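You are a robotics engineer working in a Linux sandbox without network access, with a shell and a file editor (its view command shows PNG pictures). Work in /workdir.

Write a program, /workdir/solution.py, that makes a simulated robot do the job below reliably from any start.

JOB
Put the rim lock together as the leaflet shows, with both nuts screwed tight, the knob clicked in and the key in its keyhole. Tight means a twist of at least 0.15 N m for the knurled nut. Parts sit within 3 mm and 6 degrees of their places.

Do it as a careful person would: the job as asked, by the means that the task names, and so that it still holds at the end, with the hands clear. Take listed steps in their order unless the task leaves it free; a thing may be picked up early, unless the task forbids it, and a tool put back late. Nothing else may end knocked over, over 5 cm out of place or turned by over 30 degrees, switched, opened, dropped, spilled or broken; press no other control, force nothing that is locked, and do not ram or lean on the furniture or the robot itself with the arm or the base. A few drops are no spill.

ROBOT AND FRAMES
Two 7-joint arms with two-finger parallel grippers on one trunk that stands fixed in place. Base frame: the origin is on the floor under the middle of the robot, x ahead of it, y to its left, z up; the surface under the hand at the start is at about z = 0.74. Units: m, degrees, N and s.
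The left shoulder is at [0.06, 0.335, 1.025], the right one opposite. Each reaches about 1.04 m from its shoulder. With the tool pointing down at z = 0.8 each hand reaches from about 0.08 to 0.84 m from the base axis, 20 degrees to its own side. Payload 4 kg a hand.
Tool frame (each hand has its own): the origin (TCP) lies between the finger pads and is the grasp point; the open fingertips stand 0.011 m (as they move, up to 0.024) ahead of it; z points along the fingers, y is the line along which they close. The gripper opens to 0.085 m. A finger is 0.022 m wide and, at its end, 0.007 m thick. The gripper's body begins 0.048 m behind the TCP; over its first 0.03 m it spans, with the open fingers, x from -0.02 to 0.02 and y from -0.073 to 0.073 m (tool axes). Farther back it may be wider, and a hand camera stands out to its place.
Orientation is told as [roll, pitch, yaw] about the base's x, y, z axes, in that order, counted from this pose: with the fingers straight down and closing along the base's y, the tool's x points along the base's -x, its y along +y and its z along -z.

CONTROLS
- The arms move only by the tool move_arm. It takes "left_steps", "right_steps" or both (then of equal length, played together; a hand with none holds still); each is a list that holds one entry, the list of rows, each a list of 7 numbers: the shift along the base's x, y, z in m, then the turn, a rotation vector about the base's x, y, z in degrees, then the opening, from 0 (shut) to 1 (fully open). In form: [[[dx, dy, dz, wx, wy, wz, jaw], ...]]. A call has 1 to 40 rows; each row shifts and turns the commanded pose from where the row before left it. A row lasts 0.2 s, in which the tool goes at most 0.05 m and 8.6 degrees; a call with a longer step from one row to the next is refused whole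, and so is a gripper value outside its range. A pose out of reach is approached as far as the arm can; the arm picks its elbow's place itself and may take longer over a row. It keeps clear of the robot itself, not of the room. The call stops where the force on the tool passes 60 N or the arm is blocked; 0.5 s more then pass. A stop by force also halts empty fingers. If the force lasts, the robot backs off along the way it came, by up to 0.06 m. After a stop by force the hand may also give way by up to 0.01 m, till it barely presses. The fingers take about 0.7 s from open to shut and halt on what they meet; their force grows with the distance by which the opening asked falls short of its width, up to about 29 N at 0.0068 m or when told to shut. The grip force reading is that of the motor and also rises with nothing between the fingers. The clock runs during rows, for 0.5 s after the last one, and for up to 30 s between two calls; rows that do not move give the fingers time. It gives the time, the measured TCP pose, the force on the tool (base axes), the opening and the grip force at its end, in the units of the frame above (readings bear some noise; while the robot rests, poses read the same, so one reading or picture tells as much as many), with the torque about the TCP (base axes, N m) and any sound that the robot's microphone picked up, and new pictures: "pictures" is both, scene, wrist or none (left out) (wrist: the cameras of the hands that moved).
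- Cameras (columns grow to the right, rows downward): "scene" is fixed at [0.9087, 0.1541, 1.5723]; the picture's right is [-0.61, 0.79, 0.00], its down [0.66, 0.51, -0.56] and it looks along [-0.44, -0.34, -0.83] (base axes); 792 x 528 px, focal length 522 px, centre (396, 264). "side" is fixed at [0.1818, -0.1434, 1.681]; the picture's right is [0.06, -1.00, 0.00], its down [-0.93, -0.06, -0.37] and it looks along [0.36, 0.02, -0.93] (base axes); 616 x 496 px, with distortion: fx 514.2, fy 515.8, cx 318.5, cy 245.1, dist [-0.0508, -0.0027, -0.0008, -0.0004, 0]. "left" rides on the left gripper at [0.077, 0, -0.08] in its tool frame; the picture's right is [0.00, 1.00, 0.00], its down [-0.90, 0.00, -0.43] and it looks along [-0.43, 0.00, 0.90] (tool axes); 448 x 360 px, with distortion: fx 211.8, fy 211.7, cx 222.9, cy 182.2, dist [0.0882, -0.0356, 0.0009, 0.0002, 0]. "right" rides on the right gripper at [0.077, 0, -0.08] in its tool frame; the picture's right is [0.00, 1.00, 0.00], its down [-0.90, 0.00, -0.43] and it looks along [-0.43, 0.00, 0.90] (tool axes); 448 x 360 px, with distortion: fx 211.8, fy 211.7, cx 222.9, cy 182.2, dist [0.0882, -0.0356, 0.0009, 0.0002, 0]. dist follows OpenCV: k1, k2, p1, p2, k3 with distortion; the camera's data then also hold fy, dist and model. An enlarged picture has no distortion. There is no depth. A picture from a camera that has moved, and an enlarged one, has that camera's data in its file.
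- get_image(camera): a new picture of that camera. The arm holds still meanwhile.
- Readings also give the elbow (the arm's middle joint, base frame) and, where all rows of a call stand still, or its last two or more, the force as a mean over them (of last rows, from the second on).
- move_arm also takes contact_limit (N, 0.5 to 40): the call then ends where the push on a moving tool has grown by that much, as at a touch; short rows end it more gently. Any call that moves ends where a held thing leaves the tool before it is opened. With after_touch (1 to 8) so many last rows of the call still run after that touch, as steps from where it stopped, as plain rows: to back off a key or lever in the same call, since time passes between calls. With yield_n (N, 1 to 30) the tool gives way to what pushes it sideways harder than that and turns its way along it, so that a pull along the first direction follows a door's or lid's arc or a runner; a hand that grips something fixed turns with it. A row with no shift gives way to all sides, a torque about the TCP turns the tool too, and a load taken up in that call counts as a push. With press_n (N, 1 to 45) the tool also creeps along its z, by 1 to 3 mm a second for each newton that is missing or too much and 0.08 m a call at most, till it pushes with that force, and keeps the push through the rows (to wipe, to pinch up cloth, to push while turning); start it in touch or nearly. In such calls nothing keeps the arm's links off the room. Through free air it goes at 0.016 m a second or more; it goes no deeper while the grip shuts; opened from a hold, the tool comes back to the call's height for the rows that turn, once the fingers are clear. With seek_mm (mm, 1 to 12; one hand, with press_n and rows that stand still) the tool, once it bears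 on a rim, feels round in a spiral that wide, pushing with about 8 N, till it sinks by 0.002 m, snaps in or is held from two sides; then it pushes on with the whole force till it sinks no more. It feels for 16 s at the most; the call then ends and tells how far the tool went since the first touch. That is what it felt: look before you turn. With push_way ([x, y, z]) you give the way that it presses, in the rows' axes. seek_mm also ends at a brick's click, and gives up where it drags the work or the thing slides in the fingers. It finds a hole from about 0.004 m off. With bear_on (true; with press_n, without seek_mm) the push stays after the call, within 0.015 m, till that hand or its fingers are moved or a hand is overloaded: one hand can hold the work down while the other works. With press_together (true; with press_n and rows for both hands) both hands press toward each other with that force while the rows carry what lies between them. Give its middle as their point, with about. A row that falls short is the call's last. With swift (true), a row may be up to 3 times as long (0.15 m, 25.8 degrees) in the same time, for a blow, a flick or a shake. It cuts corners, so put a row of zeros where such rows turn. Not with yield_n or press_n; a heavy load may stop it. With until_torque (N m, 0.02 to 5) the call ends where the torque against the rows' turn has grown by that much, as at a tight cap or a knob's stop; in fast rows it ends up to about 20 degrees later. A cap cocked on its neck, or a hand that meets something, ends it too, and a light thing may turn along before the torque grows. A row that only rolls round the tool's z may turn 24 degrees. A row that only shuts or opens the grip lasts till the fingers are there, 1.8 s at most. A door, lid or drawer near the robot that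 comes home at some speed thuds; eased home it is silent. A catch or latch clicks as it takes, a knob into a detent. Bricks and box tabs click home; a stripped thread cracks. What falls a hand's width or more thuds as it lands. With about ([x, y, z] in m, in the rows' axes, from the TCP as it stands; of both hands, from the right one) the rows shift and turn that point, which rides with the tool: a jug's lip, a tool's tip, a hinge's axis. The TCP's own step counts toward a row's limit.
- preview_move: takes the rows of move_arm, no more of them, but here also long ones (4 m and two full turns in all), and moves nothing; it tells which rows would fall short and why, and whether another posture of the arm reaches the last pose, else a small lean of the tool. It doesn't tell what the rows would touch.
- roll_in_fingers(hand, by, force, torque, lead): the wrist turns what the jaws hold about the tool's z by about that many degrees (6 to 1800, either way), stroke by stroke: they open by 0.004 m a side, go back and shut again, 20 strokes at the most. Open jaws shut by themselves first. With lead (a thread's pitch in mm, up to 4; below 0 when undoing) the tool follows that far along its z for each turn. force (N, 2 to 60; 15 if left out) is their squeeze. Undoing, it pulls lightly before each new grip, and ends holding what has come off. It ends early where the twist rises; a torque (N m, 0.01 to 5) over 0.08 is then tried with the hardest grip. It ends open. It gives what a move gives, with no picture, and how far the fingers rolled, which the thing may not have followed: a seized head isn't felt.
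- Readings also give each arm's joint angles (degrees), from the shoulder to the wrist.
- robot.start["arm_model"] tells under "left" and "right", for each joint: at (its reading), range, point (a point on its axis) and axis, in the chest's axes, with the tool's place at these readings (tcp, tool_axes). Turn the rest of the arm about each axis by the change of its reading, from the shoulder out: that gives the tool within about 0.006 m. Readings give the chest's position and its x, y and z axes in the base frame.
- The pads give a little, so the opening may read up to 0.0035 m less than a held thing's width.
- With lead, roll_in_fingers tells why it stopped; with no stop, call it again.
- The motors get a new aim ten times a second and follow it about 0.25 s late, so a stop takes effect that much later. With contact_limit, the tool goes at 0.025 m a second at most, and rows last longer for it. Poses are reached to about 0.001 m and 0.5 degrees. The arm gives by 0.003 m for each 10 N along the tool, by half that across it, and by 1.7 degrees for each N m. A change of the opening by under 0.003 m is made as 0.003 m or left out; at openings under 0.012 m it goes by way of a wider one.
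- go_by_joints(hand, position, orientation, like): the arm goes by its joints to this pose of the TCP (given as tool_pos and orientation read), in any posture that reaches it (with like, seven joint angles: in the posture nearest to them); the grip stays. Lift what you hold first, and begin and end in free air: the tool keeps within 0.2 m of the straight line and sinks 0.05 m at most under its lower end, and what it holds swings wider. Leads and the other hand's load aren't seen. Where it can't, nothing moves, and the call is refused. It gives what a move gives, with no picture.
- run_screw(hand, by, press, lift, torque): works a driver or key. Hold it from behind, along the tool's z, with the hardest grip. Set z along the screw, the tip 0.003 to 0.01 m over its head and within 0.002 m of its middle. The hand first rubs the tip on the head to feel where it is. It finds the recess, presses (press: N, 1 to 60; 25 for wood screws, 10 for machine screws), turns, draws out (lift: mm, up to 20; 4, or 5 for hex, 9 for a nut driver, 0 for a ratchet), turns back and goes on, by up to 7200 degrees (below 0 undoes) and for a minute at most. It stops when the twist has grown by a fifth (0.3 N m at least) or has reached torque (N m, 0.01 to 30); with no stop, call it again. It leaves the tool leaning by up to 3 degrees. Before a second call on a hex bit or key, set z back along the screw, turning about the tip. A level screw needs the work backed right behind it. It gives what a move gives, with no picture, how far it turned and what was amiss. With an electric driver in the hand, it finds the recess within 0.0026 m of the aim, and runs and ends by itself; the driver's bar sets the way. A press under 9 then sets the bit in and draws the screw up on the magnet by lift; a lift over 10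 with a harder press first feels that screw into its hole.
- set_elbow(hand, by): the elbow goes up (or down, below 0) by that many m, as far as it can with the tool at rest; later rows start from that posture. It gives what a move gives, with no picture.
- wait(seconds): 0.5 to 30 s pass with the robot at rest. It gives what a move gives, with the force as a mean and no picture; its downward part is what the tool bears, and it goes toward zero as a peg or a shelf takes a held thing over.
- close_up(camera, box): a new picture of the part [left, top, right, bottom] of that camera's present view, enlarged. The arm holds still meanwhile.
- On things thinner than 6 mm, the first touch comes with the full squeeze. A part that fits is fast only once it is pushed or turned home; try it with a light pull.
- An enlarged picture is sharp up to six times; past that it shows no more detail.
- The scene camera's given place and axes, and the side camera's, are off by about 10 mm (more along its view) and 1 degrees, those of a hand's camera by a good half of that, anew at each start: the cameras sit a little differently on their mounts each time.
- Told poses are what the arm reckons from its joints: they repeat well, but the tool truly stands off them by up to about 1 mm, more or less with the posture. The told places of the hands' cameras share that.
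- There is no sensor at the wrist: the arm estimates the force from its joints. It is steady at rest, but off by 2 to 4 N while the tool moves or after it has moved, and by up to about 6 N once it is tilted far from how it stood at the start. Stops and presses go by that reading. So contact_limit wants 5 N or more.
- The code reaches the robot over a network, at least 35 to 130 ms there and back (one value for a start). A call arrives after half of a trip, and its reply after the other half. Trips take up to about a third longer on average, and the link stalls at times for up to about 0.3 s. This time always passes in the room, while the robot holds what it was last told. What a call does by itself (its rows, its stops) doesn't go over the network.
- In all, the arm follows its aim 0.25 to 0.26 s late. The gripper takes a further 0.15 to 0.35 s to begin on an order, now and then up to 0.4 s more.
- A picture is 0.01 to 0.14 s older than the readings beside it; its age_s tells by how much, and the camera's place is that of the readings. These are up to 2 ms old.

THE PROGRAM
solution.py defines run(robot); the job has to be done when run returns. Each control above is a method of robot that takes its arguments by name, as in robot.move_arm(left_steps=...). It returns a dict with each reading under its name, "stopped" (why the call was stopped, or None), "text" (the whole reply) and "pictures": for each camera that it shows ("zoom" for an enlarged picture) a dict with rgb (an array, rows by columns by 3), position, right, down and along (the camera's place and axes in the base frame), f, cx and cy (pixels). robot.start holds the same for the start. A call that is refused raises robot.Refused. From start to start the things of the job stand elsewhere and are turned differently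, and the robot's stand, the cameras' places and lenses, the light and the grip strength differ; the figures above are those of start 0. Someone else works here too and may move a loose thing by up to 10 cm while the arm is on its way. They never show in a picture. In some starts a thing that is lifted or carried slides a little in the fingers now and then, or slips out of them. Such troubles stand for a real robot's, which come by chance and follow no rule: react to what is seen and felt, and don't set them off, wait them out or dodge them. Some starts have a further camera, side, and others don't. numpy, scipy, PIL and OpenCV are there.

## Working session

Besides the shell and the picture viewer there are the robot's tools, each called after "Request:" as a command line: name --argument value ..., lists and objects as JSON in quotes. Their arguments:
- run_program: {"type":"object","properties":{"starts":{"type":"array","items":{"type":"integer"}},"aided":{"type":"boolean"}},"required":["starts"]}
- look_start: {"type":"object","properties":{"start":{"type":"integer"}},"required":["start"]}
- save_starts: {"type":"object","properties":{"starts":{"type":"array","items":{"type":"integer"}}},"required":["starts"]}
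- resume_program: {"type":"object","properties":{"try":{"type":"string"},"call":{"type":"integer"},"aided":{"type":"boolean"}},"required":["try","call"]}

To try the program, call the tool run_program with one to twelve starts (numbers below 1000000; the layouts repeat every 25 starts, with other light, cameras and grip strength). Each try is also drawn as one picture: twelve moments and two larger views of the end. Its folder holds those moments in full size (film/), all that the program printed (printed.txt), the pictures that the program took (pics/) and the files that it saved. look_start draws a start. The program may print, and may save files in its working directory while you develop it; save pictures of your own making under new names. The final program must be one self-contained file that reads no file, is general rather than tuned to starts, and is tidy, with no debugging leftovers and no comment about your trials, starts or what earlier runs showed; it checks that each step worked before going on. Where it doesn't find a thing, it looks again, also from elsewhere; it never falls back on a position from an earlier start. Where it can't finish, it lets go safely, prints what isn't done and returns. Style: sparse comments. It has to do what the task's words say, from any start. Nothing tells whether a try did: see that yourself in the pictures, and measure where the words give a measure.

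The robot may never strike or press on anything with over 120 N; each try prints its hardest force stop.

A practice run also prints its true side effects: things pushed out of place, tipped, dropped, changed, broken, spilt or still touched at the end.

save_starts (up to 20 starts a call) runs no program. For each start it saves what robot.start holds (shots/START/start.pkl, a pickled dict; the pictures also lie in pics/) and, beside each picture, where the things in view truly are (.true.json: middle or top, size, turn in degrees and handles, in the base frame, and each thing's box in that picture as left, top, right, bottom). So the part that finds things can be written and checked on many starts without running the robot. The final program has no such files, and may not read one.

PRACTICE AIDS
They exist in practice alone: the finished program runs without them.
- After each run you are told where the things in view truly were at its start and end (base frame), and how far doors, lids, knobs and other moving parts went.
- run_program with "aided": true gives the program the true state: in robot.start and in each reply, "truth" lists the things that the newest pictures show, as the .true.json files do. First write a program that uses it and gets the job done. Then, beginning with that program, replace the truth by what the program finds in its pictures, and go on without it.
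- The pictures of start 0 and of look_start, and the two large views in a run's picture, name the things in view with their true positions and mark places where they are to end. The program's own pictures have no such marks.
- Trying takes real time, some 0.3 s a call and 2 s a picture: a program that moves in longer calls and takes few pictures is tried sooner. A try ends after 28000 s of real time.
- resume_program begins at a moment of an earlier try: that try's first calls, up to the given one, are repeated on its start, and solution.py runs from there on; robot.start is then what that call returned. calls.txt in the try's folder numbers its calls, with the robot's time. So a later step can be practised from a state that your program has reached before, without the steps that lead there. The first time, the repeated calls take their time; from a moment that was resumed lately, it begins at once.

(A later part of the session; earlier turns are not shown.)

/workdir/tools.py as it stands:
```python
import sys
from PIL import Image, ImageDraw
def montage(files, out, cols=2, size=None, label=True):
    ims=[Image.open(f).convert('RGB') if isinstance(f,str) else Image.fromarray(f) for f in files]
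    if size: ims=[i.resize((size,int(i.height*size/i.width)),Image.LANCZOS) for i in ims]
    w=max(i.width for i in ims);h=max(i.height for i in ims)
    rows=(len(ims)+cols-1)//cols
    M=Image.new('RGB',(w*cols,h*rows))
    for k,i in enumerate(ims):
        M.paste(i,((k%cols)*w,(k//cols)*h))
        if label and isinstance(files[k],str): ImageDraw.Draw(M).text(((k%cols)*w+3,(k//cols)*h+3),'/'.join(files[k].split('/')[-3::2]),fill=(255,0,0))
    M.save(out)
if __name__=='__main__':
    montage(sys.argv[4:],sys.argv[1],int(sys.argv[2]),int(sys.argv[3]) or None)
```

```bash
cd /workdir && cat src/g_terrain.py src/h_parts.py src/i_bench.py
```

```text
# Keeping the hands off things.

class Terrain:
    """The height of everything on the bench, on a 1 mm grid: as it is, and widened by each margin."""
    ORIGIN, SHAPE, MARGINS = np.array([0, -0.9]), (1300, 1800), (0, 2, 5, 9)

    def __init__(self, bodies, bench):
        top = np.full(self.SHAPE, bench, np.float32)
        faces = []
        for model, T in bodies:
            for f in model.faces:
                f = apply(T, f)
                faces += zip(f[..., 2].max(1), np.rint((f[..., :2] - self.ORIGIN)[..., ::-1] / MM).astype(np.int32))
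        for z, outline in sorted(faces, key=lambda f: f[0]):
            cv2.fillPoly(top, [outline], z)
        self.tops = [cv2.dilate(top, np.ones((2 * m + 1,) * 2)) for m in self.MARGINS]

    def height(self, points, margin=-1):
        cells = np.clip(np.rint((points[..., :2] - self.ORIGIN) / MM), 0, np.array(self.SHAPE) - 1).astype(int)
        return self.tops[margin][cells[..., 0], cells[..., 1]]

    def gaps(self, points, margin=-1):
        return points[:, 2] - self.height(points, margin)

    def airy(self, T, points, gap=10 * MM):
        return self.gaps(apply(T, points)).min() > gap

    def crowding(self, T, width):
        """Zero for a hand with room around its fingers, infinite for one that touches something."""
        fingers, body = hand_points(round(width))
        if self.gaps(apply(T, body), 2).min() > 3 * MM:
            fingers = apply(T, fingers)
            for margin, cost in ((3, 0), (2, 0.2), (1, 0.7), (0, 2)):
                if self.gaps(fingers, margin).min() > 0.3 * MM:
                    return cost + 0.7 * (not self.airy(T, body))
        return np.inf


# The parts, and the ways to take hold of them.

class Part:
    """goal: its place in the case. entry: the height above that at which it is lined up, in mm.

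    sites: where to pinch it, as (point, width, line of closing or None for any across z, depths of the fingertips
    under the point, cost). rests: the ways it can lie, as its upward direction, the right way first.
    twins: turns that change nothing at the goal. alikes: other poses that look nearly the same.
    """

    def __init__(self, name, shape, goal, entry, sites, rests, twins=(np.eye(4),), alikes=(), rolls=False,
                 lead_in=0, drop=0, proud=3.5, steepest=55):
        self.name, self.shape, self.goal, self.entry, self.sites = name, shape, goal, entry * MM, sites
        self.rests, self.twins, self.alikes, self.rolls = unit(np.array(rests, float)), twins, alikes, rolls
        self.lead_in, self.drop, self.proud, self.steepest = lead_in * MM, drop * MM, proud * MM, steepest
        self.T, self.placed, self.tried = None, False, []

    @property
    def centre(self):
        return apply(self.T, self.shape.centre)

    @property
    def points(self):
        return apply(self.T, self.shape.points[:800])

    def lying(self, rest):
        """The pose at rest on a floor at the origin, rolled no more than it has to be."""
        if self.rolls:
            rest = turn(UP, np.degrees(np.arctan2(self.T[2, 1], self.T[2, 0]))) @ rest
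        R = swing(rest, UP)
        return pose(-R @ self.shape.centre * [1, 1, 0] - UP * (self.shape.points @ rest).min(), R)

    def grips(self, up):
        """Tool poses in the part's frame, with their widths and costs, when this direction of it points up."""
        floor = UP if up[2] > 0.75 else up
        level = unit(np.cross(UP, up) + 1e-6 * Y)
        pitches = np.radians(np.arange(0, 360, 9))[:, None]
        found = []
        for point, width, closing, depths, cost in self.sites:
            for y in [turn(UP, a) @ level for a in range(0, 360, 15)] if closing is None else [closing, -closing]:
                first = X if y[2] else UP
                for z in first * np.cos(pitches) + np.cross(y, first) * np.sin(pitches):
                    if abs(y @ up) > 0.4 or max(z @ up, z @ floor) > -0.55:
                        continue
                    x = np.cross(y, z)
                    slope = abs(x @ floor) + 1e-6
                    for k, depth in enumerate(depths):
                        # A slanted finger holds the part near its lower corner.
                        aside = max(0, 11 - 0.4 * depth / slope) if slope > 0.08 else 0
                        past = (depth - (11 - aside) * slope) / -(z @ floor)
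                        origin = point + (past - tip(width)) * z + aside * np.sign(x @ floor) * x
                        found.append((pose(origin * MM, np.c_[x, y, z]), width, cost + 0.6 * k))
        return [np.array(column) for column in zip(*found)] if found else [np.zeros((0, 4, 4)), [], np.zeros(0)]

    def fits(self, grip, width):
        """Whether nothing else of the part gets in the fingers' way."""
        x, y, z = (apply(inv(grip), self.shape.points[:1500]) / MM).T
        return np.abs(y[(np.abs(x) < 11.7) & (z < tip(width) + 0.7)]).max(initial=0) < width / 2 + 0.7


def kit():
    """The parts in the leaflet's order."""
    def spins(step):
        return [at(yaw=a) for a in range(0, 360, step)]

    def lever(name, colour, side, z, entry):
        sites = [((x, 0, 2), 19.8, Y, (3, 1.4), c) for x, c in ((22, 0), (14, 0.5))]
        return Part(name, lever_shape(colour, side), at(*PINS[0], z), entry, sites, [UP, -UP], drop=1.5)

    def nut(post):
        return Part('knurled nut', nut_shape(), at(*post, 38), 11, [((0, 0, 8.5), 25.2, None, (5, 3, 1), 0)],
                    [UP, X, -UP], spins(30), rolls=True, proud=8.2, steepest=2.5)

    screws = [at(0, 0, PITCH * a / 360, a) for a in range(-360, 361, 45) if a]
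    flip = pose(R=turn(X, 180))
    return [
        Part('latch spring', spring_shape(), at(-53.4, 27.1, 19.3) @ pose(R=turn(Y, 90)), 6,
             [((0, 0, z), 10, None, (2.8, 1.8), abs(z) / 4) for z in (0, -7, 7)], [X, UP],
             [T @ F for T in spins(10) for F in (np.eye(4), flip)], screws, rolls=True, drop=4.6),
        Part('latch bolt', latch_shape(), at(25.8, 27.1, FLOOR), 10,
             [((x, 0, 5.2), 7.6, Y, (3.7, 1.7), abs(x - 8) / 15) for x in (8, -4, 18, -18)]
             + [((42, 0, 9), 17.5, Y, (6, 2), 3), ((8, 0, 5.2), 10.4, UP, (3,), 0)],
             [UP, Y, -Y, -UP], lead_in=4),
        Part('follower', follower_shape(), at(*HUB, 11.6, 1.5), 15,
             [((0, 0, 17), 17.8, None, (2.9,), 0), ((0, 0, 15.5), 17.8, None, (7, 4.5), 0.5)],
             [UP, (0.95, -0.32, 0), (-0.95, -0.32, 0), -UP], alikes=spins(90)[1:], proud=1.7),
        Part('dead bolt', dead_bolt_shape(), at(*PINS[0], FLOOR), 19,
             [((x, 0, 2.85), 19.6, Y, (1.7,), abs(x - 40) / 15) for x in (40, 30, 18)]
             + [((64, 0, 8), 21.6, Y, (6, 2), 1.5), ((64, 0, 7), 14, UP, (7,), 0)],
             [UP, Y, -Y, (0.12, 0, -1)]),
        lever('brass lever', BRASS, 1, 20, 13), lever('blued lever', BLUE, -1, 24, 9),
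        Part('lock cover', cover_shape(), at(0, 0, RIM), 13,
             [((*HUB, 8), 26, turn(UP, a) @ X, (4.8,), abs(a) / 40) for a in range(-75, 91, 15)], [UP], steepest=20),
        nut(POSTS[0]), nut(POSTS[1]),
        Part('door knob', knob_shape(), at(*HUB, 20), 33,
             [((0, 0, 58.2), 44, None, (16, 11), 0), ((0, 0, 17), 10.7, None, (5, 3), 5)],
             [(0.95, 0, 0.31), UP, -UP], spins(90), [at(yaw=a) for a in (-30, -15, 15, 30, 45)], rolls=True, proud=7),
        Part('door key', key_shape(), at(*KEYHOLE, 12), 29, [((0, 0, 59.9), 4.3, Y, (9, 6), 0), ((0, 0, 33), 6, X, (2,), 3)],
             [UP, Y, -Y], steepest=50)]


# Looking at the bench.

LOWEST = 48 * MM


class Trouble(Exception):
    pass


class Bench:
    """What is known of the bench, and the arms that look at it."""

    def __init__(self, robot):
        self.arms = [Arm(robot, 'left'), Arm(robot, 'right')]
        self.parts = kit()
        self.case, self.case_shape = None, case_shape()
        self.fixtures, self.blinds = [], []
        self.terrain = Terrain([], 0.93)

    def bodies(self, but=None):
        return self.fixtures + [(p.shape, p.T) for p in self.parts if p is not but and p.T is not None]

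    def near(self, part, reach=0.06):
        """The things that might hide some of this part."""
        return [(model, T) for model, T in self.bodies(part)
                if np.linalg.norm(apply(T, model.centre) - part.centre) < model.radius + part.shape.radius + reach]

    def map(self, but=None):
        self.terrain = Terrain(self.bodies(but) + self.blinds, BENCH)

    def park(self, arm):
        if not arm.parked:
            self.swing(arm, arm.home)

    def travel(self, arm, T, load=np.zeros((0, 3))):
        self.park(self.arms[arm is self.arms[0]])
        return self.swing(arm, T, load)

    def swing(self, arm, T, load=np.zeros((0, 3))):
        """Up, across and down, no higher than it takes to clear everything."""
        points = np.concatenate([*hand_points(round(arm.width)), load])[::3]
        for level in np.arange(min(arm.aim[2, 3], T[2, 3]), 1.15, 0.008):
            a, b = (arm.raised(P, level - P[2, 3]) if level > P[2, 3] else P for P in (arm.aim, T))
            qa, qb = arm.joints(a), arm.joints(b)
            path = np.linspace(qa, qb, int(np.abs((qb - qa) * [4, 4, 0, 3, 2, 2, 1]).max() / 6) + 2)
            if all(self.terrain.airy(P, points, 12 * MM) and apply(P, points)[:, 2].min() > BENCH + LOWEST
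                   for P in map(arm.tool, path)):
                break
        stopped = a is not arm.aim and arm.move(a)
        return stopped or arm.swing_to(b) or (b is not T and arm.move(T))

    def go_to_see(self, options):
        """Takes the cheapest of these (cost, arm, pose) that has room."""
        for _, arm, T in sorted(options, key=lambda o: o[0]):
            if self.terrain.airy(T, np.concatenate(hand_points(round(arm.width))), 15 * MM):
                self.travel(arm, T)
                return arm
        raise Trouble('there is no room to look')

    def overlook(self, target, height, half, zoom):
        """A view from above of the square around target."""
        options = []
        for arm in self.arms:
            poses, costs, lines = arm.vantages(target, height, (0, 10, 20, 30, 40))
            costs += np.degrees(np.arccos(np.minimum(-lines[:, 2], 1))) / 10
            options += [(cost, arm, T) for cost, T in zip(costs, poses)]
        return self.go_to_see(options).photo(target + ring(circle(0, 0, half), 0), zoom)

    def find_case(self):
        for x, y in (0.62, -0.04), (0.6, 0.2), (0.6, -0.28), (0.42, 0.1), (0.42, -0.15), (0.76, 0):
            target = np.array([x, y, BENCH])
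            view = self.overlook(target, 0.42, 0.22, 2.5)
            matches = Chart([view], around(target, 0.25), 2 * MM).matches(
                self.case_shape, np.eye(3), BENCH + np.array([-0.012, 0, 0.012]), 3, count=220)
            T, score = max((fit(self.case_shape, T @ at(yaw=yaw), [view], (3, 3, 5, 1, 1, 1.5))
                            for _, T in matches for yaw in (0, 180)), key=lambda f: f[1])
            LOG('case',round(score,2),T[:3,3],heading(T))  # dev
            if score > 0.48:
                return T
        raise Trouble('the lock case was not found')

    def sightings(self, arm):
        """The case's corners as this hand's camera sees them in unlike postures."""
        model, seen, turns = self.case_shape, [], []
        for distance, aside in ((0.34, 20), (0.21, -12), (0.34, -20), (0.21, 12), (0.3, 0)) * 2:
            poses, costs, _ = arm.vantages(apply(self.case, model.centre), distance, (0, 15, 30, 42), aside)
            if turns:
                costs -= 2 * np.min([(R.inv() * Rotation.from_matrix(poses[:, :3, :3])).magnitude()
                                     + 2 * np.linalg.norm(poses[:, :3, 2] - R.as_matrix()[:, 2], axis=1)
                                     for R in turns], 0)
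            self.go_to_see([(cost, arm, T) for cost, T in zip(costs, poses)])
            turns.append(Rotation.from_matrix(arm.T[:3, :3]))
            view = arm.photo(around(apply(self.case, model.corners), 8 * MM), 2.6)
            (_, T), = Chart([view], around(self.case[:3, 3], 0.125), MM).matches(
                model, np.eye(3), self.case[2, 3] + np.arange(-12, 13, 4) * MM, 1,
                heading(self.case) + np.arange(-2, 3), 220)
            T, score = fit(model, T, [view], (1.5, 1.5, 3, 0.8, 0.8, 0.7), rounds=4, most=500)
            LOG(' cal',arm.side,round(score,2),T[:3,3]*1e3,round(heading(T),2),round(lean(T),2))  # dev
            if score > 0.45:
                seen.append((arm, view.tool, apply(inv(view.T) @ T, model.corners)))
            if len(seen) == 5:
                return seen
        raise Trouble('the lock case could not be seen well enough')

    def calibrate(self):
        """Finds where the cameras truly sit on the hands, and with that where the case is."""
        seen = [s for arm in self.arms for s in self.sightings(arm)]

        def misfit(x):
            case, mounts = self.case @ twist(x[:6]), dict(zip(self.arms, x[6:].reshape(2, 6)))
            errors = [(case[2, 3] - BENCH) / (0.5 * MM), case[2, :2] / 0.001]
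            errors += [m / [0.004, 0.004, 0.01, 0.01, 0.01, 0.01] for m in mounts.values()]
            for arm, tool, points in seen:
                error = apply(inv(tool @ arm.camera @ twist(mounts[arm])) @ case, self.case_shape.corners) - points
                error -= 0.6 * unit(points) * (error * unit(points)).sum(1, keepdims=True)
                errors.append(error.ravel() / (0.6 * MM))
            return np.hstack(errors)

        best = least_squares(misfit, np.zeros(18), loss='soft_l1', x_scale=1e-3)
        self.case = self.case @ twist(best.x[:6])
        for arm, mount in zip(self.arms, best.x[6:].reshape(2, 6)):
            arm.camera = arm.camera @ twist(mount)
        LOG(' mounts',best.x[6:]*np.tile(np.repeat([1e3,57.3],3),2),best.fun[15:].reshape(10,-1).std(1),'case',self.case[:3,3]*1e3,heading(self.case),lean(self.case))  # dev

    def spot(self, u, v):
        return apply(self.case, np.array([u, v, 0]) * MM)

    def find_leaflet(self, views):
        model = leaflet_shape()
        for u in 0, -120, 120:
            views = views + [self.overlook(self.spot(u, 170), 0.37, 0.2, 3)]
            chart = Chart(views, np.array([self.spot(-380, 100), self.spot(380, 320)]), 3 * MM)
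            (_, T), = chart.matches(model, np.eye(3), [BENCH + 3 * MM], 1, heading(self.case) + np.arange(-14, 15), 300)
            T, score = fit(model, T, views, (3, 3, 0.5, 0.3, 0.3, 0.7))
            LOG('leaflet',round(score,2),apply(inv(self.case),T[:3,3])*1e3,heading(inv(self.case)@T))  # dev
            if score > 0.33:
                return [(leaflet_room(), pose([*T[:2, 3], BENCH], turn(UP, heading(T))))]
        return [(leaflet_room(), self.case @ at(u, 125)) for u in (-100, 100)]

    def sweep(self):
        return [self.overlook(self.spot(u, v), 0.37, 0.165, 4)
                for u, v in ((190, -150), (190, 60), (0, -150), (-190, -150), (-190, 60), (0, 60))]

    def get_bearings(self):
        for arm in self.arms:
            arm.swing_to(arm.home)
        self.case = self.find_case()
        self.terrain = Terrain([(Model([box(WOOD, -700, 700, -420, 500, 0, 85)], 50), self.case)]
                               + [(leaflet_room(), self.case @ at(u, 115)) for u in (-100, 100, 500)], BENCH)
        self.calibrate()
        views = self.sweep()
        self.blinds = self.find_leaflet([views[1], *views[4:]]) + [(surroundings(), self.case)]
        self.fixtures = [(self.case_shape, self.case)]
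        for model, u in (lever_board_shape(), -175), (key_board_shape(), 165.3):
            T, score = fit(model, self.case @ at(u), views, (1.5, 1.5, 0.2, 0.1, 0.1, 0.5))
            LOG('board',round(score,2),untwist(inv(self.case)@T)*np.repeat([1e3,57.3],3))  # dev
            self.fixtures.append((model, T))
        levers, keys = (T for _, T in self.fixtures[1:])
        holders = {'brass lever': levers @ at(-28, -38, 17), 'blued lever': levers @ at(-28, 0, 17),
                   'door key': keys @ at(25.7, 26, 7.6) @ pose(R=turn(Y, 4))}
        for part in self.parts:
            part.T = holders.get(part.name)
        self.survey(views)

    def survey(self, views, region=None):
        """Checks the loose parts against these views, and searches them for those that are not where they were."""
        if region is None:
            region = np.array([self.spot(u, v) for u in (-300, 340) for v in (-270, 220)])
        for part in self.parts:
            if part.T is not None and not part.placed:
                showing = [v for v in views if v.inside(v.project(part.points)[0]).mean() > 0.9]
                if showing:
                    T, score = fit(part.shape, part.T, showing, (1.5, 1.5, 0.7, 1, 1, 2), self.near(part))
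                    LOG(' check',part.name,round(score,2),(apply(T,part.shape.centre)-part.centre)*1e3)  # dev
                    part.T = T if score > 0.33 else None
        for part in sorted(self.parts, key=lambda p: -p.shape.radius - (p.name == 'knurled nut') * 0.01):
            if part.T is None:
                chart = Chart(views, region, 1.25 * MM, self.bodies(), self.blinds)
                T, score = self.search(part, chart, 4, 0.44)
                LOG(' found',part.name,round(score,2),*([apply(inv(self.case)@T,part.shape.centre)*1e3,'up',T[2,:3]] if score else []))  # dev
                part.T = T if score > 0.33 else None
        for v in views:DUMP('survey',v,self)  # dev
        self.map()

    def search(self, part, chart, most, enough):
        """The pose in which the part best explains the chart's edges."""
        model, others = part.shape, self.bodies(part)
        taken = [p.centre for p in self.parts if p is not part and p.T is not None and not p.placed]

        def judge(T):
            centre = apply(T, model.centre)
            near = [(m, P) for m, P in others if np.linalg.norm(apply(P, m.centre) - centre) < m.radius + 0.08]
            T, score = fit(model, T, chart.views, (1.5, 1.5, 1.5, 3, 3, 4), near, most=160)
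            return T, score * (not any(np.linalg.norm(centre - c) < 8 * MM for c in taken)) * hue(model, T, chart.views)

        floors = BENCH + np.array([0, 8, 15]) * MM
        best = np.eye(4), -1
        for k, rest in enumerate(part.rests):
            fits = [judge(T) for _, T in chart.matches(model, swing(rest, UP), floors, most)]
            first, _ = max(fits, key=lambda f: f[1])
            T, score = max(fits + [judge(first @ A) for A in part.alikes], key=lambda f: f[1])
            LOG('      ',k,np.round([f[1] for f in fits],2),round(score,2))  # dev
            best = max(best, (T, score * (0.87 if k else 1)), key=lambda f: f[1])
            if best[1] > enough:
                break
        return best

    def close_looks(self, part):
        """Two near views of the part from unlike directions."""
        views, others = [], self.near(part)
        samples = part.points[:40] + UP * MM
        for _ in range(2):
            options = []
            for arm in self.arms if not views else [arm]:
                poses, costs, lines = arm.vantages(part.centre, 0.16 + part.shape.radius, (0, 15, 28, 40))
                for line in np.unique(lines.round(6), axis=0):
                    same = np.abs(lines - line).max(1) < 1e-5
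                    costs[same] += 4 * (1 - in_sight(others, part.centre - 0.2 * line, samples).mean())
                if views:
                    costs += 5 * np.maximum(0.8 - np.linalg.norm(lines - unit(part.centre - views[0].eye), axis=1), 0)
                options += [(cost + 0.4 * arm.parked, arm, T) for cost, T in zip(costs, poses)]
            arm = self.go_to_see(options)
            views.append(arm.photo(around(part.points, 12 * MM), 3))
        return views

    def inspect(self, part):
        """Measures how the part lies; false if it is not where it was thought to be."""
        views, model, others = self.close_looks(part), part.shape, self.near(part)
        middle = pose(part.centre)
        leans = [middle @ pose(R=turn(axis, a)) @ inv(middle) @ part.T for axis in (X, Y) for a in (-18, 18)]
        fits = [fit(model, T, views, (2, 2, 2, 5, 5, 5), others, rounds=4) for T in [part.T] + leans]
        T, score = max(fits, key=lambda f: f[1])
        if score < 0.55 or T[2, :3] @ part.rests[0] < 0.9 and not part.rolls:
            chart = Chart(views, around(part.points, 0.02), 0.8 * MM, others, self.blinds)
            found, _ = self.search(part, chart, 2, 0.7)
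            T, score = max((T, score), fit(model, found, views, (1, 1, 1, 4, 4, 4), others), key=lambda f: f[1])
        T, score = max([(T, score)] + [fit(model, T @ A, views, (1, 1, 1, 3, 3, 5), others) for A in part.alikes],
                       key=lambda f: f[1])
        score *= hue(model, T, views)
        LOG(' inspect',part.name,round(score,2),np.round([f[1] for f in fits],2),apply(inv(self.case)@T,model.centre)*1e3,'moved',(apply(T,model.centre)-part.centre)*1e3,'up',T[2,:3])  # dev
        part.T = T
        for v in views:DUMP('inspect '+part.name,v,self)  # dev
        return score > 0.4

    def locate(self, part):
        """Looks where the part was last, then around there, then everywhere."""
        last = None if part.T is None else part.centre * [1, 1, 0] + UP * BENCH
        for attempt in range(4):
            if part.T is not None and self.inspect(part):
                return self.map()
            part.T = None
            if attempt == 0 and last is not None:
                self.survey([self.overlook(last + shift, 0.36, 0.17, 4) for shift in (0.04 * Y, -0.04 * Y)],
                            around(last, 0.18))
            elif attempt < 3:
                self.survey(self.sweep())
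        raise Trouble(f'the {part.name} was not found')
```

```bash
cd /workdir && cat src/j_plan.py src/k_job.py devhook.py show.py tmp/t.py tmp/t2.py tmp/t3.py tmp/main.py
```

```text
# Choosing an arm and a grip.

HOVER = 45 * MM


class Plan:
    def __init__(self, arm, grip, width, opening, target, cost):
        self.arm, self.grip, self.width, self.opening, self.target, self.cost = arm, grip, width, opening, target, cost


def awkwardness(T):
    """The cost of a leaning tool."""
    return (np.degrees(np.arccos(np.minimum(-T[..., 2, 2], 1))) / 28) ** 2 + (T[..., 2, 1] / 0.17) ** 2


def plan_move(arms, terrain, part, T, targets, final):
    """The easiest way to take the part from T to one of the targets, or None. The terrain is without the part."""
    grips, widths, costs = part.grips(T[2, :3])
    for tried in part.tried:
        costs = costs + 1.2 * np.exp(-np.linalg.norm(grips[:, :3, :3] - tried[:3, :3], axis=(1, 2)) ** 2 / 0.5)
    picks, places = T @ grips, targets[None] @ grips[:, None]
    steepest = np.cos(np.radians(part.steepest if final else 55))
    g, t = np.nonzero((-places[..., 2, 2] > steepest) & (np.abs(places[..., 2, 1]) < 0.35))
    if not len(g):
        return None
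    places = places[g, t]
    # The camera has to see past the part to its underside.
    sight = unit(places[:, :3, :3] @ arms[0].camera[:3, 3])[:, 2]
    base = (costs + awkwardness(picks))[g] + awkwardness(places) + final * 40 * np.maximum(sight - 0.9, 0)
    total = np.array([base + np.maximum(arm.strain(picks), arm.strain(picks @ pose(-UP * HOVER)))[g]
                      + np.maximum(arm.strain(places), arm.strain(pose(UP * HOVER) @ places))
                      + np.abs(arm.joints(picks)[g, 6] - arm.joints(places)[:, 6]) / 600 + 0.3 * arm.parked
                      for arm in arms])

    @functools.cache
    def room_to_pick(k):
        if not part.fits(grips[k], widths[k]):
            return np.inf, 0
        return min((max(terrain.crowding(picks[k] @ pose(-UP * back), widths[k] + gap) for back in (0, 0.02)) + cost,
                    widths[k] + gap) for gap, cost in ((9, 0), (6, 0.3), (3.5, 1)))

    best = None
    for a, k in zip(*np.unravel_index(np.argsort(total, axis=None), total.shape)):
        if total[a, k] >= (best.cost if best else np.inf):
            break
        cost, opening = room_to_pick(g[k])
        if np.isfinite(cost):
            cost += total[a, k] + terrain.crowding(places[k], widths[g[k]] + 0.5)
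            if cost < (best.cost if best else np.inf):
                best = Plan(arms[a], grips[g[k]], widths[g[k]], opening, targets[t[k]], cost)
    return best


# The job.

class Job(Bench):
    def goals(self, part):
        return np.array([self.case @ pose(UP * part.drop) @ part.goal @ twin for twin in part.twins])

    def free_spots(self, part):
        """Places on the bare bench with room all round, the handiest first."""
        grid = np.array([self.spot(u, v) for u in range(-220, 221, 20) for v in range(-210, 121, 20)])
        radii = np.arange(0.01, part.shape.radius + 0.045, 0.01)
        rings = np.array([ring(circle(0, 0, r, 32), 0) for r in radii])
        clear = (self.terrain.height(grid[:, None, None] + rings) < BENCH + MM).all(2).cumprod(1).sum(1)
        cost = len(radii) - clear + 12 * np.abs(grid[:, 0] - 0.48) + 3 * np.linalg.norm(grid - part.centre, axis=1)
        order = [k for k in np.argsort(cost) if 0.01 * clear[k] >= part.shape.radius - 0.005]
        spots = []
        for k in order:
            if all(np.linalg.norm(grid[k] - s) > 0.09 for s in spots):
                spots.append(grid[k] * [1, 1, 0] + UP * BENCH)
        return spots[:3]

    def plan_aside(self, part):
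        """A move to a free spot, from which the part can go to its goal or at least lies nearer the right way up."""
        fallback = None
        for rest in part.rests:
            for spot in self.free_spots(part):
                targets = np.array([pose(spot, turn(UP, a)) @ part.lying(rest) for a in range(0, 360, 30)])
                while len(targets):
                    plan = plan_move(self.arms, self.terrain, part, part.T, targets, False)
                    if plan is None:
                        break
                    fallback = fallback or plan
                    onward = plan_move(self.arms, self.terrain, part, plan.target, self.goals(part), True)
                    if onward and onward.cost < 6:
                        return plan
                    targets = targets[np.abs(targets - plan.target).max((1, 2)) > 0.6]
            if fallback:
                return fallback
        return None

    def pick(self, part, plan):
        """Takes hold of the part and lifts it; returns its pose in the hand."""
        arm, others = plan.arm, self.near(part)
        self.map()
        self.travel(arm, part.T @ plan.grip @ pose(-UP * HOVER))
        arm.open(plan.opening)
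        view = arm.photo(around(part.points, 6 * MM), 3)
        T, score = fit(part.shape, part.T, [view], (1.3, 1.3, 0.3, 0.5, 0.5, 1.5), others)
        off = np.linalg.norm(apply(T, part.shape.centre) - part.centre)
        LOG(' hover',round(score,2),(apply(T,part.shape.centre)-part.centre)*1e3,round(angle(inv(part.T)@T),1))  # dev
        part.T = T
        DUMP('hover '+part.name,view,self)  # dev
        if score < 0.36 or off > 3.5 * MM:
            raise Trouble(f'the {part.name} has moved')
        part.tried.append(plan.grip)
        grasp = T @ plan.grip
        along = grasp[:3, 2]
        arm.move(pose(-along * 0.022) @ grasp)
        if arm.feel(along * 0.0223):
            short = along @ (grasp - arm.T)[:3, 3]
            LOG('   short',short*1e3)  # dev
            if short > 2 * MM:
                arm.shift(-along * HOVER)
                raise Trouble(f'the fingers met something above the {part.name}')
            arm.shift(-along * 1.2 * MM)
        arm.open(0)
        held = inv(arm.T) @ T
        held[1, 3] = inv(plan.grip)[1, 3]
        LOG(' closed',round(arm.width,1),plan.width,untwist(inv(grasp)@arm.T)*np.repeat([1e3,57.3],3))  # dev
        self.map(but=part)
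        if not 0.5 * plan.width - 1.8 < arm.width < plan.width + 2.5:
            self.let_go(arm, plan.opening)
            raise Trouble(f'the {part.name} was not gripped')
        if arm.shift(UP * 0.012, 4) or arm.shift(UP * 0.02, 10):
            self.check_hold(part, plan, held)
        return held

    def let_go(self, arm, opening):
        arm.open(opening)
        arm.shift(-arm.aim[:3, 2] * 0.015, 5)
        arm.move(arm.raised(arm.aim, HOVER - 0.015))

    def check_hold(self, part, plan, held):
        if plan.arm.width < 0.5 * plan.width - 1.8:
            part.T = plan.arm.T @ held
            raise Trouble(f'the {part.name} slipped out of the fingers')

    def measure(self, part, plan, held, case, slide):
        """The part's pose in the hand and, if given, the case's, from one picture; slide is what the first may be off."""
        arm = plan.arm
        points = apply(arm.T @ held, part.shape.points[:800])
        wanted = around(points, 6 * MM)
        if case is not None:
            wanted = np.r_[wanted, np.clip(around(apply(plan.target, part.shape.centre), 0.045),
                                           *around(apply(case, self.case_shape.corners), 0)[[0, -1]])]
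        view = arm.photo(wanted, 2.6)
        spread = np.array([1, 0.4, 0.6, 0.7, 2, 1])
        fits = [fit(part.shape, held, [view], spread * k, held=True, rounds=4, most=400) for k in (0.6, slide)]
        found, score = max(fits[0], (fits[1][0], fits[1][1] - 0.02), key=lambda f: f[1])
        LOG(' held',np.round([f[1] for f in fits],2),(apply(found,part.shape.centre)-apply(held,part.shape.centre))*1e3,untwist(found@inv(held))[3:]*57.3)  # dev
        if case is not None:
            others = [(part.shape, arm.T @ found)] + [(p.shape, p.T) for p in self.parts if p.placed]
            seen, support = fit(self.case_shape, case, [view], (1, 1, 0.6, 0.15, 0.15, 0.4), others, most=500)
            LOG(' case',round(support,2),untwist(inv(case)@seen)*np.repeat([1e3,57.3],3))  # dev
            case = seen if support > 0.35 else case
        DUMP('held '+part.name,view,local=case,held=(self.parts.index(part),found))  # dev
        if score < 0.33:
            raise Trouble(f'the {part.name} is not seen in the hand')
        return found, case

    def carry(self, part, plan, held, target):
        """Brings the part to just above target, clear of everything; returns that height."""
        load = apply(held, part.shape.points[:600])
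        points = np.concatenate([*hand_points(round(plan.width)), load])
        tool = target @ inv(held)
        height = next(h for h in np.arange(0.015, 0.2, 0.002) if self.terrain.airy(pose(UP * h) @ tool, points, 7 * MM))
        for _ in range(3):
            stopped = self.travel(plan.arm, pose(UP * height) @ tool, load)
            self.check_hold(part, plan, held)
            if not stopped:
                return height
        raise Trouble(f'the {part.name} could not be carried')

    def set_aside(self, part, plan, held):
        arm = plan.arm
        self.carry(part, plan, held, plan.target)
        held, _ = self.measure(part, plan, held, None, 3)
        tool = plan.target @ inv(held)
        arm.move(pose(UP * 0.012) @ tool)
        arm.feel(-UP * 0.014, 2)
        part.T = arm.T @ held
        self.let_go(arm, plan.width + 10)

    def insert(self, part, plan, held):
        """Lowers the part into its place and keeps hold of it."""
        arm, case = plan.arm, self.case
        seat = inv(self.case) @ plan.target
        lead_in = pose(X * part.lead_in)
        height = self.carry(part, plan, held, case @ lead_in @ seat)
        held, case = self.measure(part, plan, held, case, 3)
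        for attempt in range(4):
            tool = case @ lead_in @ seat @ inv(held)
            if attempt == 0 and height > part.entry + 4 * MM:
                arm.move(pose(UP * height) @ tool, 5)
                if arm.feel(UP * (part.entry - height)):
                    arm.shift(UP * 4 * MM)
            arm.move(pose(UP * part.entry) @ tool, 3)
            held, case = self.measure(part, plan, held, case, 2)
            tool = case @ lead_in @ seat @ inv(held)
            arm.move(pose(UP * part.entry) @ tool, 3)
            if part.steepest > 5:
                arm.trim(pose(UP * part.entry) @ tool, held[:3, 3])
            touched = arm.feel(-UP * (part.entry + (not part.drop) * 1.5 * MM), 2)
            self.check_hold(part, plan, held)
            short = arm.T[2, 3] - tool[2, 3]
            LOG(' down',bool(touched),'short %.2f'%(short*1e3),'miss',(apply(arm.T,held[:3,3])-apply(tool,held[:3,3]))[:2]*1e3,'F',arm.force)  # dev
            if short < part.proud:
                if part.lead_in:
                    arm.shift(UP * 1.2 * MM - case[:3, 0] * part.lead_in, 1)
                part.T = arm.T @ held
                return
            arm.shift(UP * (part.entry - short), 3)
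        part.T = arm.T @ held
        raise Trouble(f'the {part.name} does not go in')

    def misfit(self, part, case):
        """How far the part is from its goal: across and in height (mm), and in turn (degrees)."""
        T = inv(case) @ part.T
        shift = (apply(T, part.shape.centre) - apply(part.goal, part.shape.centre)) / MM
        if part.rolls:
            skew = np.degrees(np.arcsin(min(1, np.linalg.norm(np.cross(T[:3, 2], part.goal[:3, 2])))))
        else:
            skew = angle(inv(part.goal) @ T)
        LOG(' misfit',part.name,shift,round(skew,1))  # dev
        return np.hypot(*shift[:2]), abs(shift[2]), skew

    def seated(self, part, views):
        """Whether these views show the part in its place."""
        others = self.near(part)
        guess = min((self.case @ part.goal @ twin for twin in part.twins), key=lambda T: angle(inv(T) @ part.T))
        case, _ = fit(self.case_shape, self.case, views, (1, 1, 0.6, 0.15, 0.15, 0.4),
                      [(p.shape, guess if p is part else p.T) for p in self.parts if p.placed or p is part], most=400)
        guess = case @ inv(self.case) @ guess
        others = [(model, case @ inv(self.case) @ T) for model, T in others]
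        part.T, score = max((fit(part.shape, T, views, (1.2, 1.2, 0.6, 1.5, 1.5, 2), others)
                             for T in [guess, part.T] + [guess @ A for A in part.alikes]), key=lambda f: f[1])
        for v in views:DUMP('seated '+part.name,v,self,local=case)  # dev
        across, height, skew = self.misfit(part, case)
        LOG(' seated',round(score,2))  # dev
        part.T = self.case @ inv(case) @ part.T
        return score > 0.36 and across < 2.5 and height < 1.5 and skew < 5

    def tighten(self, part, arm):
        for _ in range(4):
            arm.read(arm.robot.roll_in_fingers(hand=arm.side, by=1800, force=20, torque=0.25, lead=1))
            LOG(arm.reply['text'][:900])  # dev
            arm.aim = arm.T
            if 'twist' in arm.reply['text']:
                break

    def install(self, part):
        self.locate(part)
        self.map(but=part)
        plan = plan_move(self.arms, self.terrain, part, part.T, self.goals(part), True)
        if plan is None or plan.cost > 7:
            aside = self.plan_aside(part)
            if aside and (plan is None or aside.cost < plan.cost - 2):
                LOG('ASIDE',part.name,aside.arm.side,round(aside.cost,1))  # dev
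                return self.set_aside(part, aside, self.pick(part, aside))
        if plan is None:
            raise Trouble(f'there is no way to grip the {part.name}')
        LOG('PLAN',part.name,plan.arm.side,round(plan.cost,1),'open',plan.opening,'tilts',round(180-lean(part.T@plan.grip)),round(180-lean(plan.target@plan.grip)))  # dev
        arm = plan.arm
        self.insert(part, plan, self.pick(part, plan))
        if part.name == 'knurled nut':
            self.tighten(part, arm)
        self.let_go(arm, next((w for w in plan.width + np.array([9, 5]) if self.terrain.crowding(arm.T, w) < 2),
                              plan.width + 2))
        part.placed = self.seated(part, [arm.photo(around(part.points, 0.025), 2.6)])
        self.map()

    def assemble(self):
        for part in self.parts:
            for _ in range(4):
                if part.placed:
                    break
                SAVE(self,part.name)  # dev
                try:
                    self.install(part)
                except Trouble as trouble:
                    LOG('TROUBLE',trouble)  # dev
                    if 'go in' in str(trouble):return  # dev
            if not part.placed:
                return
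        for arm in self.arms:
            self.park(arm)


def run(robot):
    robot=_Count(robot)  # dev
    job=RESTORE(robot,RESUME) if 'RESUME' in globals() else None  # dev
    if job:return job.assemble()  # dev
    job = Job(robot)
    job.get_bearings()
    job.assemble()
import pickle as _pk, time as _time
np.set_printoptions(precision=2,suppress=True,linewidth=220)
_N=[0]
def LOG(*a):print('%4.0f'%_time.process_time(),*a,flush=True)
def DUMP(tag,view,bench=None,**extra):
    _N[0]+=1
    if bench is not None:extra.update(case=bench.case,poses=[p.T for p in bench.parts])
    _pk.dump(dict(tag=tag,png=cv2.imencode('.png',view.rgb)[1],f=view.f,c=view.c,tool=view.tool,camera=inv(view.tool)@view.T,width=view.width,**extra),open('v%03d.pkl'%_N[0],'wb'))
    if tag!='survey':print('       [v%03d %s]'%(_N[0],tag))
import os as _os
class _Count:
    def __init__(s,r,n=0):s._r=r;s.n=n;s.start=r.start;s.Refused=r.Refused
    def __getattr__(s,k):
        f=getattr(s._r,k)
        def g(**kw):
            s.n+=1;r=f(**kw)
            t=r.get('text','')
            for l in t.split('\n'):
                if 'sound' in l.lower() or 'heard' in l.lower():LOG('   SOUND',s.n,l[:200])
            return r
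        return g
def SAVE(job,tag):
    r=job.arms[0].robot
    LOG('== SAVE',tag,'call',r.n,'clock',job.arms[0].reply.get('clock'),job.arms[1].reply.get('clock'))
    st={k:v for k,v in r.start.items() if k!='pictures'};st['pictures']={k:dict(v,rgb=np.zeros(v['rgb'].shape,'u1')) for k,v in r.start['pictures'].items() if k in('left','right')}
    _pk.dump(dict(start=st,case=job.case,fix=[T for _,T in job.fixtures],blinds=[T for _,T in job.blinds],parts=[(p.T,p.placed) for p in job.parts],arms=[(a.camera,a.T,a.aim,a.jaw,a.width) for a in job.arms]),open('s%04d.pkl'%r.n,'wb'))
def RESTORE(robot,f):
    d=_pk.load(open(f,'rb'));robot.start=d['start'];job=Job(robot);job.case=d['case']
    job.fixtures=list(zip([job.case_shape,lever_board_shape(),key_board_shape()],d['fix']))
    job.blinds=[(leaflet_room(),T) for T in d['blinds'][:-1]]+[(surroundings(),job.case)]
    for p,(T,pl) in zip(job.parts,d['parts']):p.T,p.placed=T,pl
    for a,x in zip(job.arms,d['arms']):a.camera,a.T,a.aim,a.jaw,a.width=x
    job.map();return job
from dev import *
# show.py run n n n ... : overlays
K=kit();CS=case_shape()
def overlay(f,W=640,H=500):
    v=load(f);d=v.d;B=[]
    C=d.get('local');C=d.get('case') if C is None else C
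    if C is not None:B.append((CS,C))
    for p,T in zip(K,d.get('poses',[])):
        if T is not None:B.append((p.shape,T))
    if 'held' in d:B.append((K[d['held'][0]].shape,v.tool@d['held'][1]))
    k=min(W/v.size[0],H/v.size[1])
    im=draw(v,B,v.hiding,k) if '-n' not in sys.argv else cv2.resize(v.rgb,None,fx=k,fy=k,interpolation=cv2.INTER_CUBIC)
    o=np.zeros((H,W,3),'u1');o[:im.shape[0],:im.shape[1]]=im[:H,:W];cv2.putText(o,f[-8:-4]+' '+v.tag,(4,16),0,.55,(0,255,0),2);return o
if __name__=='__main__':
    a=[x for x in sys.argv[1:] if x!='-n']
    r=glob.glob(f'runs/{a[0]}')[0];n=len(a)-1;c=1 if n==1 else 2 if n<=4 else 3;W=1400//c if n>1 else 1100
    I=[overlay(f'{r}/v{int(i):03d}.pkl',W,int(W*.78)) for i in a[1:]]
    I+=[0*I[0]]*(-len(I)%c)
    save('a',np.vstack([np.hstack(I[i:i+c]) for i in range(0,len(I),c)]))
from dev import *
import time
from truths import truth
out={}
for s in map(int,sys.argv[1:]):
    V,C=survey(s);t0=time.time();print('start',s)
    b=Bench(FakeRobot(s));b.case=C;b.find_case=lambda:C;b.calibrate=lambda:0
    for a in b.arms:a.swing_to=lambda T:0
    b.sweep=lambda:[V[i] for i in (4,5,3,0,1,2)];b.overlook=lambda *a:V[6]
    b.get_bearings()
    for p in b.parts:
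        tr=[np.array(t['centre']) for t in truth(s) if t['name']==p.name]
        e=9 if p.T is None else min([np.linalg.norm(p.centre-c) for c in tr]+[.999])
        if e>.004:print('  !!',p.name,round(e*1e3))
    print('%.1f'%(time.time()-t0))
    pickle.dump((C,[T for _,T in b.fixtures],b.blinds[0][1],[p.T for p in b.parts]),open(f'data/lay{s}.pkl','wb'))
from dev import *
import time
def d(p,T,pl):return '%s %.1f w%.0f+%.1f tilt %d/%d'%(pl.arm.side[0],pl.cost,pl.width,pl.opening-pl.width,180-lean(T@pl.grip),180-lean(pl.target@pl.grip)) if pl else '-'
for s in map(int,sys.argv[1:]):
    b=layout(s);print('start',s)
    for p in b.parts:
        t0=time.time();b.map(p);pl=plan_move(b.arms,b.terrain,p,p.T,b.goals(p),True);txt=d(p,p.T,pl)
        if not pl or pl.cost>7:
            a=b.plan_aside(p);txt+='  ASIDE '+d(p,p.T,a)
            if a:txt+=' then '+d(p,a.target,plan_move(b.arms,b.terrain,p,a.target,b.goals(p),True))
        print('  %-13s'%p.name,txt,'%.1fs'%(time.time()-t0))
        p.T=b.case@p.goal;p.placed=True
from dev import *
I=[]
for s in (1,4,5,9,10,11):
    V,C=survey(s);im=mosaic(V,C,(-260,260,-170,190),z=8,s=1.32,grid=0);cv2.putText(im,str(s),(5,25),0,.9,(255,0,0),2);I.append(im[:470,:684])
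save('a',np.vstack([np.hstack(I[i:i+2]) for i in range(0,len(I),2)]))
for s in (1,4,5,9,10,11):
    b=layout(s)
    for k in (0,2,9):
        p=b.parts[k];print(s,p.name,apply(inv(b.case),p.centre)*1e3,(inv(b.case)@p.T)[:3,2])
def run(robot):
    a=Arm(robot,'right');l=Arm(robot,'left');l.swing_to(l.home);a.swing_to(a.home)
    C=pose([0.607,-0.14,0.74],turn(UP,-90));L=C@at(3.5,208.5,4,-4.3)@pose(R=turn(X,62))
    for x,y in (-50,205),(50,205),(150,205),(-150,130),(-50,130),(-25,50),(125,50):
        P=apply(L,np.array([x,y,0])*MM)
        poses,costs,lines=a.vantages(P,0.26,(45,55,62))
        costs+=30*np.linalg.norm(lines+L[:3,2],axis=1)+10*(poses[:,2,0]<0.3)
        T=poses[np.argmin(costs)];a.swing_to(T)
        v=a.photo(apply(L,np.array([[x+i,y+j,0] for i in(-55,55) for j in(-45,45)])*MM),6)
        DUMP('leaf',v,L=L,xy=(x,y))
```

```bash
cd /workdir && cat dev.py; ls runs data; ls runs/014_start0 | head -30
```

```text
import numpy as np, cv2, pickle, sys, glob, json
np.set_printoptions(precision=3,suppress=True,linewidth=160)
exec(open('/workdir/src/a_geom.py').read())
from tools import montage
def camT(p):
    return pose(p['position'],Rotation.from_matrix(np.array([p['right'],p['down'],p['along']]).T).as_matrix())
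def ortho_grid(p,delta,frame,box,z,s=6,grid=5,gamma=1.0,axes=(0,1,2)):
    u0,u1,v0,v1=box
    U,V=np.meshgrid(np.arange(u0,u1,1/s),np.arange(v1,v0,-1/s))
    P=np.zeros(U.shape+(3,));P[...,axes[0]]=U;P[...,axes[1]]=V;P[...,axes[2]]=z
    c=apply(inv(camT(p)@delta)@frame,P*MM)
    x=(p['f']*c[...,0]/c[...,2]+p['cx']).astype('f4');y=(p['f']*c[...,1]/c[...,2]+p['cy']).astype('f4')
    im=cv2.remap(p['rgb'],x,y,cv2.INTER_CUBIC)
    im=(255*(im/255.)**gamma).astype('u1');ov=im.copy()
    for u in range(int(np.ceil(u0/grid))*grid,int(u1),grid):
        cv2.line(ov,(int((u-u0)*s),0),(int((u-u0)*s),im.shape[0]),(255,0,0) if u%(2*grid)==0 else (0,160,255))
    for v in range(int(np.ceil(v0/grid))*grid,int(v1),grid):
        cv2.line(ov,(0,int((v1-v)*s)),(im.shape[1],int((v1-v)*s)),(255,0,0) if v%(2*grid)==0 else (0,160,255))
    im=cv2.addWeighted(im,0.7,ov,0.3,0)
    for u in range(int(np.ceil(u0/grid/2))*grid*2,int(u1),grid*2):cv2.putText(im,str(u),(int((u-u0)*s)-8,12),0,0.4,(255,0,0))
    for v in range(int(np.ceil(v0/grid/2))*grid*2,int(v1),grid*2):cv2.putText(im,str(v),(0,int((v1-v)*s)+4),0,0.4,(255,0,0))
    return im
import re
for f in sorted(glob.glob('/workdir/src/[b-y]_*.py')):exec(compile(open(f).read(),f,'exec'))
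def draw(view,bodies,others=(),k=1,col=(255,0,0)):
    im=cv2.resize(view.rgb,None,fx=k,fy=k,interpolation=cv2.INTER_CUBIC).copy()
    for m,T in bodies:
        i=m.outline(apply(inv(T),view.eye));p=apply(T,m.points[i])
        p=p[view.inside(view.project(p)[0])]
        if not len(p):continue
        p=p[in_sight([*bodies,*others],view.eye,p)]
        for u,v in np.rint((view.project(p)[0]+0.5)*k-0.5).astype(int):im[v,u]=col
    return im
class Param:
    def __init__(s,src):
        s.src=src;s.x=np.array([float(v) for v in re.findall(r'~(-?[\d.]+)',src)]);s.x0=s.x.copy()
    def text(s,x=None,fmt='%r'):
        it=iter(s.x if x is None else x)
        return re.sub(r'~(-?[\d.]+)',lambda m:fmt%float(next(it)),s.src)
    def model(s,x=None):
        g=dict(globals());exec(s.text(x,'(%r)'),g);return Model(g['S'])
def bundle(items,mount,iters=6,shape=True,jit=0.3,reach=2,free_mount=True,verbose=True,widths=None):
    """items: dict(P,T,views,prior,others,held). Joint shape, pose, mount and per-view jitter."""
    views=list({id(v):v for it in items for v in it['views']}.values());vi={id(v):i for i,v in enumerate(views)}
    for v in views:
        if not hasattr(v,'jit'):v.jit=np.zeros(3)
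    for it in items:it.setdefault('tot',np.zeros(6))
    for k in range(iters):
        for v in views:v.T=pose(v.jit)@v.told@mount
        prior=[np.r_[[6e-3]*3,[0.012]*3]*(1 if free_mount else 1e-5),np.full(3*len(views),jit*MM)];bias=[untwist(mount)*free_mount,np.concatenate([v.jit for v in views])]
        n=6+3*len(views)
        for it in items:
            it['o']=n;n+=6+len(it['P'].x)
            prior+=[np.array(it['prior'])*np.repeat([MM,np.pi/180],3),np.full(len(it['P'].x),1.5 if shape else 1e-5)];bias+=[it['tot'],(it['P'].x-it['P'].x0)*shape]
        TR=[];JS=[];own=[]
        for it in items:
            P=it['P'];m=it['m']=P.model();dE=[]
            if shape:
              for j in range(len(P.x)):
                x=P.x.copy();x[j]+=0.01;dE.append((P.model(x).edges[:,:2]-m.edges[:,:2])/0.01)
            for v in it['views']:
                F=v.tool if it.get('held') else np.eye(4);T=F@it['T']
                t=v.trace(m,T,it.get('others',()),reach*MM,900)
                if not t:continue
                J=np.zeros((len(t.index),n));J[:,:6]=-t.jacobian(v.T[:3,:3],v.eye);i=6+3*vi[id(v)];J[:,i:i+3]=-t.push*(not it.get('held'))
                o=it['o'];J[:,o:o+6]=t.jacobian(F[:3,:3],apply(T,m.centre))
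                e,f=m.edge[t.index],m.frac[t.index][:,None]
                for j,d in enumerate(dE):J[:,o+6+j]=((d[e,0]*(1-f)+d[e,1]*f)*(t.push@T[:3,:3])).sum(1)
                TR.append(t);JS.append(J);own.append(it)
        w=widths[k] if widths else max(1.2,5*0.65**k)
        x,H=solve(TR,JS,np.zeros(n),np.concatenate(prior),np.concatenate(bias),(w,w,w))
        mount=mount@twist(x[:6])
        for i,v in enumerate(views):v.jit=v.jit+x[6+3*i:9+3*i]
        sd=np.sqrt(np.diag(np.linalg.inv(H)))
        for it in items:
            o=it['o'];c=pose(apply(it['T'],it['m'].centre));it['T']=c@twist(x[o:o+6])@inv(c)@it['T'];it['tot']+=x[o:o+6]
            it['P'].x=it['P'].x+x[o+6:o+6+len(it['P'].x)];it['sd']=sd[o+6:o+6+len(it['P'].x)]
            it['score']=np.mean([t.match(J@x,1.3*t.tolerance)[1].mean() for t,J,w_ in zip(TR,JS,own) if w_ is it])
    for v in views:v.T=pose(v.jit)@v.told@mount
    for it in items:it['m']=it['P'].model()
    if verbose:
        print('mount',untwist(mount)*np.repeat([1e3,57.3],3),'jit',np.std([v.jit for v in views],0)*1e3)
        for it in items:
            print('#',it.get('name'),'score %.2f'%it['score'],it['T'][:3,3]*1e3,'yaw %.2f lean %.2f'%(heading(it['T']),lean(it['T'])),'weak',np.flatnonzero(it['sd']>0.3))
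            if shape:print(it['P'].text(fmt='~%.1f'))
    return mount

def load(f):
    d=pickle.load(open(f,'rb'));v=View(dict(rgb=cv2.imdecode(d['png'],1),f=d['f'],cx=d['c'][0],cy=d['c'][1]),d['tool'],d['camera'],d['width']);v.d=d;v.tag=d['tag'];return v
def loadrun(r,kind=None):
    F=sorted(glob.glob(f'/workdir/runs/{r}*/v*.pkl'))
    return [load(f) for f in F if kind is None or pickle.load(open(f,'rb'))['tag'][0]==kind]
def mosaic(V,C,box,z=0,s=1.6,grid=50):
    u0,u1,v0,v1=box
    U,W=np.meshgrid(np.arange(u0,u1,1/s),np.arange(v1,v0,-1/s))
    P=apply(C,np.dstack([U,W,0*U+z])*MM);best=np.full(U.shape,9.);im=np.zeros(U.shape+(3,),'u1')
    for v in V:
        uv,_=v.project(P);d=np.where(v.inside(uv),np.linalg.norm((P-v.eye)[...,:2],axis=-1),9)
        im[d<best]=sample(v.rgb,uv[...,0],uv[...,1])[d<best];best=np.minimum(best,d)
    if grid:
      for u in range(int(np.ceil(u0/grid))*grid,u1,grid):cv2.line(im,(int((u-u0)*s),0),(int((u-u0)*s),9999),(255,0,0));cv2.putText(im,str(u),(int((u-u0)*s),12),0,.45,(255,0,0))
      for v in range(int(np.ceil(v0/grid))*grid,v1,grid):cv2.line(im,(0,int((v1-v)*s)),(9999,int((v1-v)*s)),(255,0,0));cv2.putText(im,str(v),(0,int((v1-v)*s)),0,.45,(255,0,0))
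    return im
def survey(s):
    r='010_start8' if s==8 else f'011_start{s}'
    V=[load(f) for f in sorted(glob.glob(f'/workdir/runs/{r}/v*.pkl')) if pickle.load(open(f,'rb'))['tag'][0]=='survey']
    return V,V[0].d['case']
def save(name,im):cv2.imwrite(f'/workdir/tmp/{name}.png',np.ascontiguousarray(im[...,::-1]))
def LOG(*a):print(*a,flush=True)
def DUMP(*a,**k):pass
class FakeRobot:
    def __init__(s,k):s.start=pickle.load(open(f'/workdir/shots/{k}/start.pkl','rb'))
def layout(s):
    C,F,L,P=pickle.load(open(f'/workdir/data/lay{s}.pkl','rb'))
    b=Job(FakeRobot(s));b.case=C;b.fixtures=list(zip([b.case_shape,lever_board_shape(),key_board_shape()],F));b.blinds=[(leaflet_room(),L),(surroundings(),C)]
    for p,T in zip(b.parts,P):p.T=T
    for a in b.arms:a.T=a.aim=a.home
    return b
data:
cal.pkl
d005.pkl
d006.pkl
delta0.npy
items2.pkl
lay0.pkl
lay1.pkl
lay10.pkl
lay11.pkl
lay2.pkl
lay3.pkl
lay4.pkl
lay5.pkl
lay6.pkl
lay7.pkl
lay8.pkl
lay9.pkl
mount0.npy

runs:
002_start0
003_start0
004_start0
005_start0
006_start0
007_start0
008_start5
009_start5
010_start8
011_start0
011_start1
011_start10
011_start11
011_start2
011_start3
011_start4
011_start5
011_start6
011_start7
011_start9
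012_start0
012_start6
013_start0
014_start0
014_start3
014_start6
014_start8
015_start0
016_start0
calls.txt
film
film.png
pics
printed.txt
s0118.pkl
s0151.pkl
s0195.pkl
s0215.pkl
s0258.pkl
s0298.pkl
s0338.pkl
s0357.pkl
s0390.pkl
s0425.pkl
s0483.pkl
s0548.pkl
s0584.pkl
s0631.pkl
solution.py
v001.pkl
v002.pkl
v003.pkl
v004.pkl
v005.pkl
v006.pkl
v007.pkl
v008.pkl
v009.pkl
v010.pkl
```

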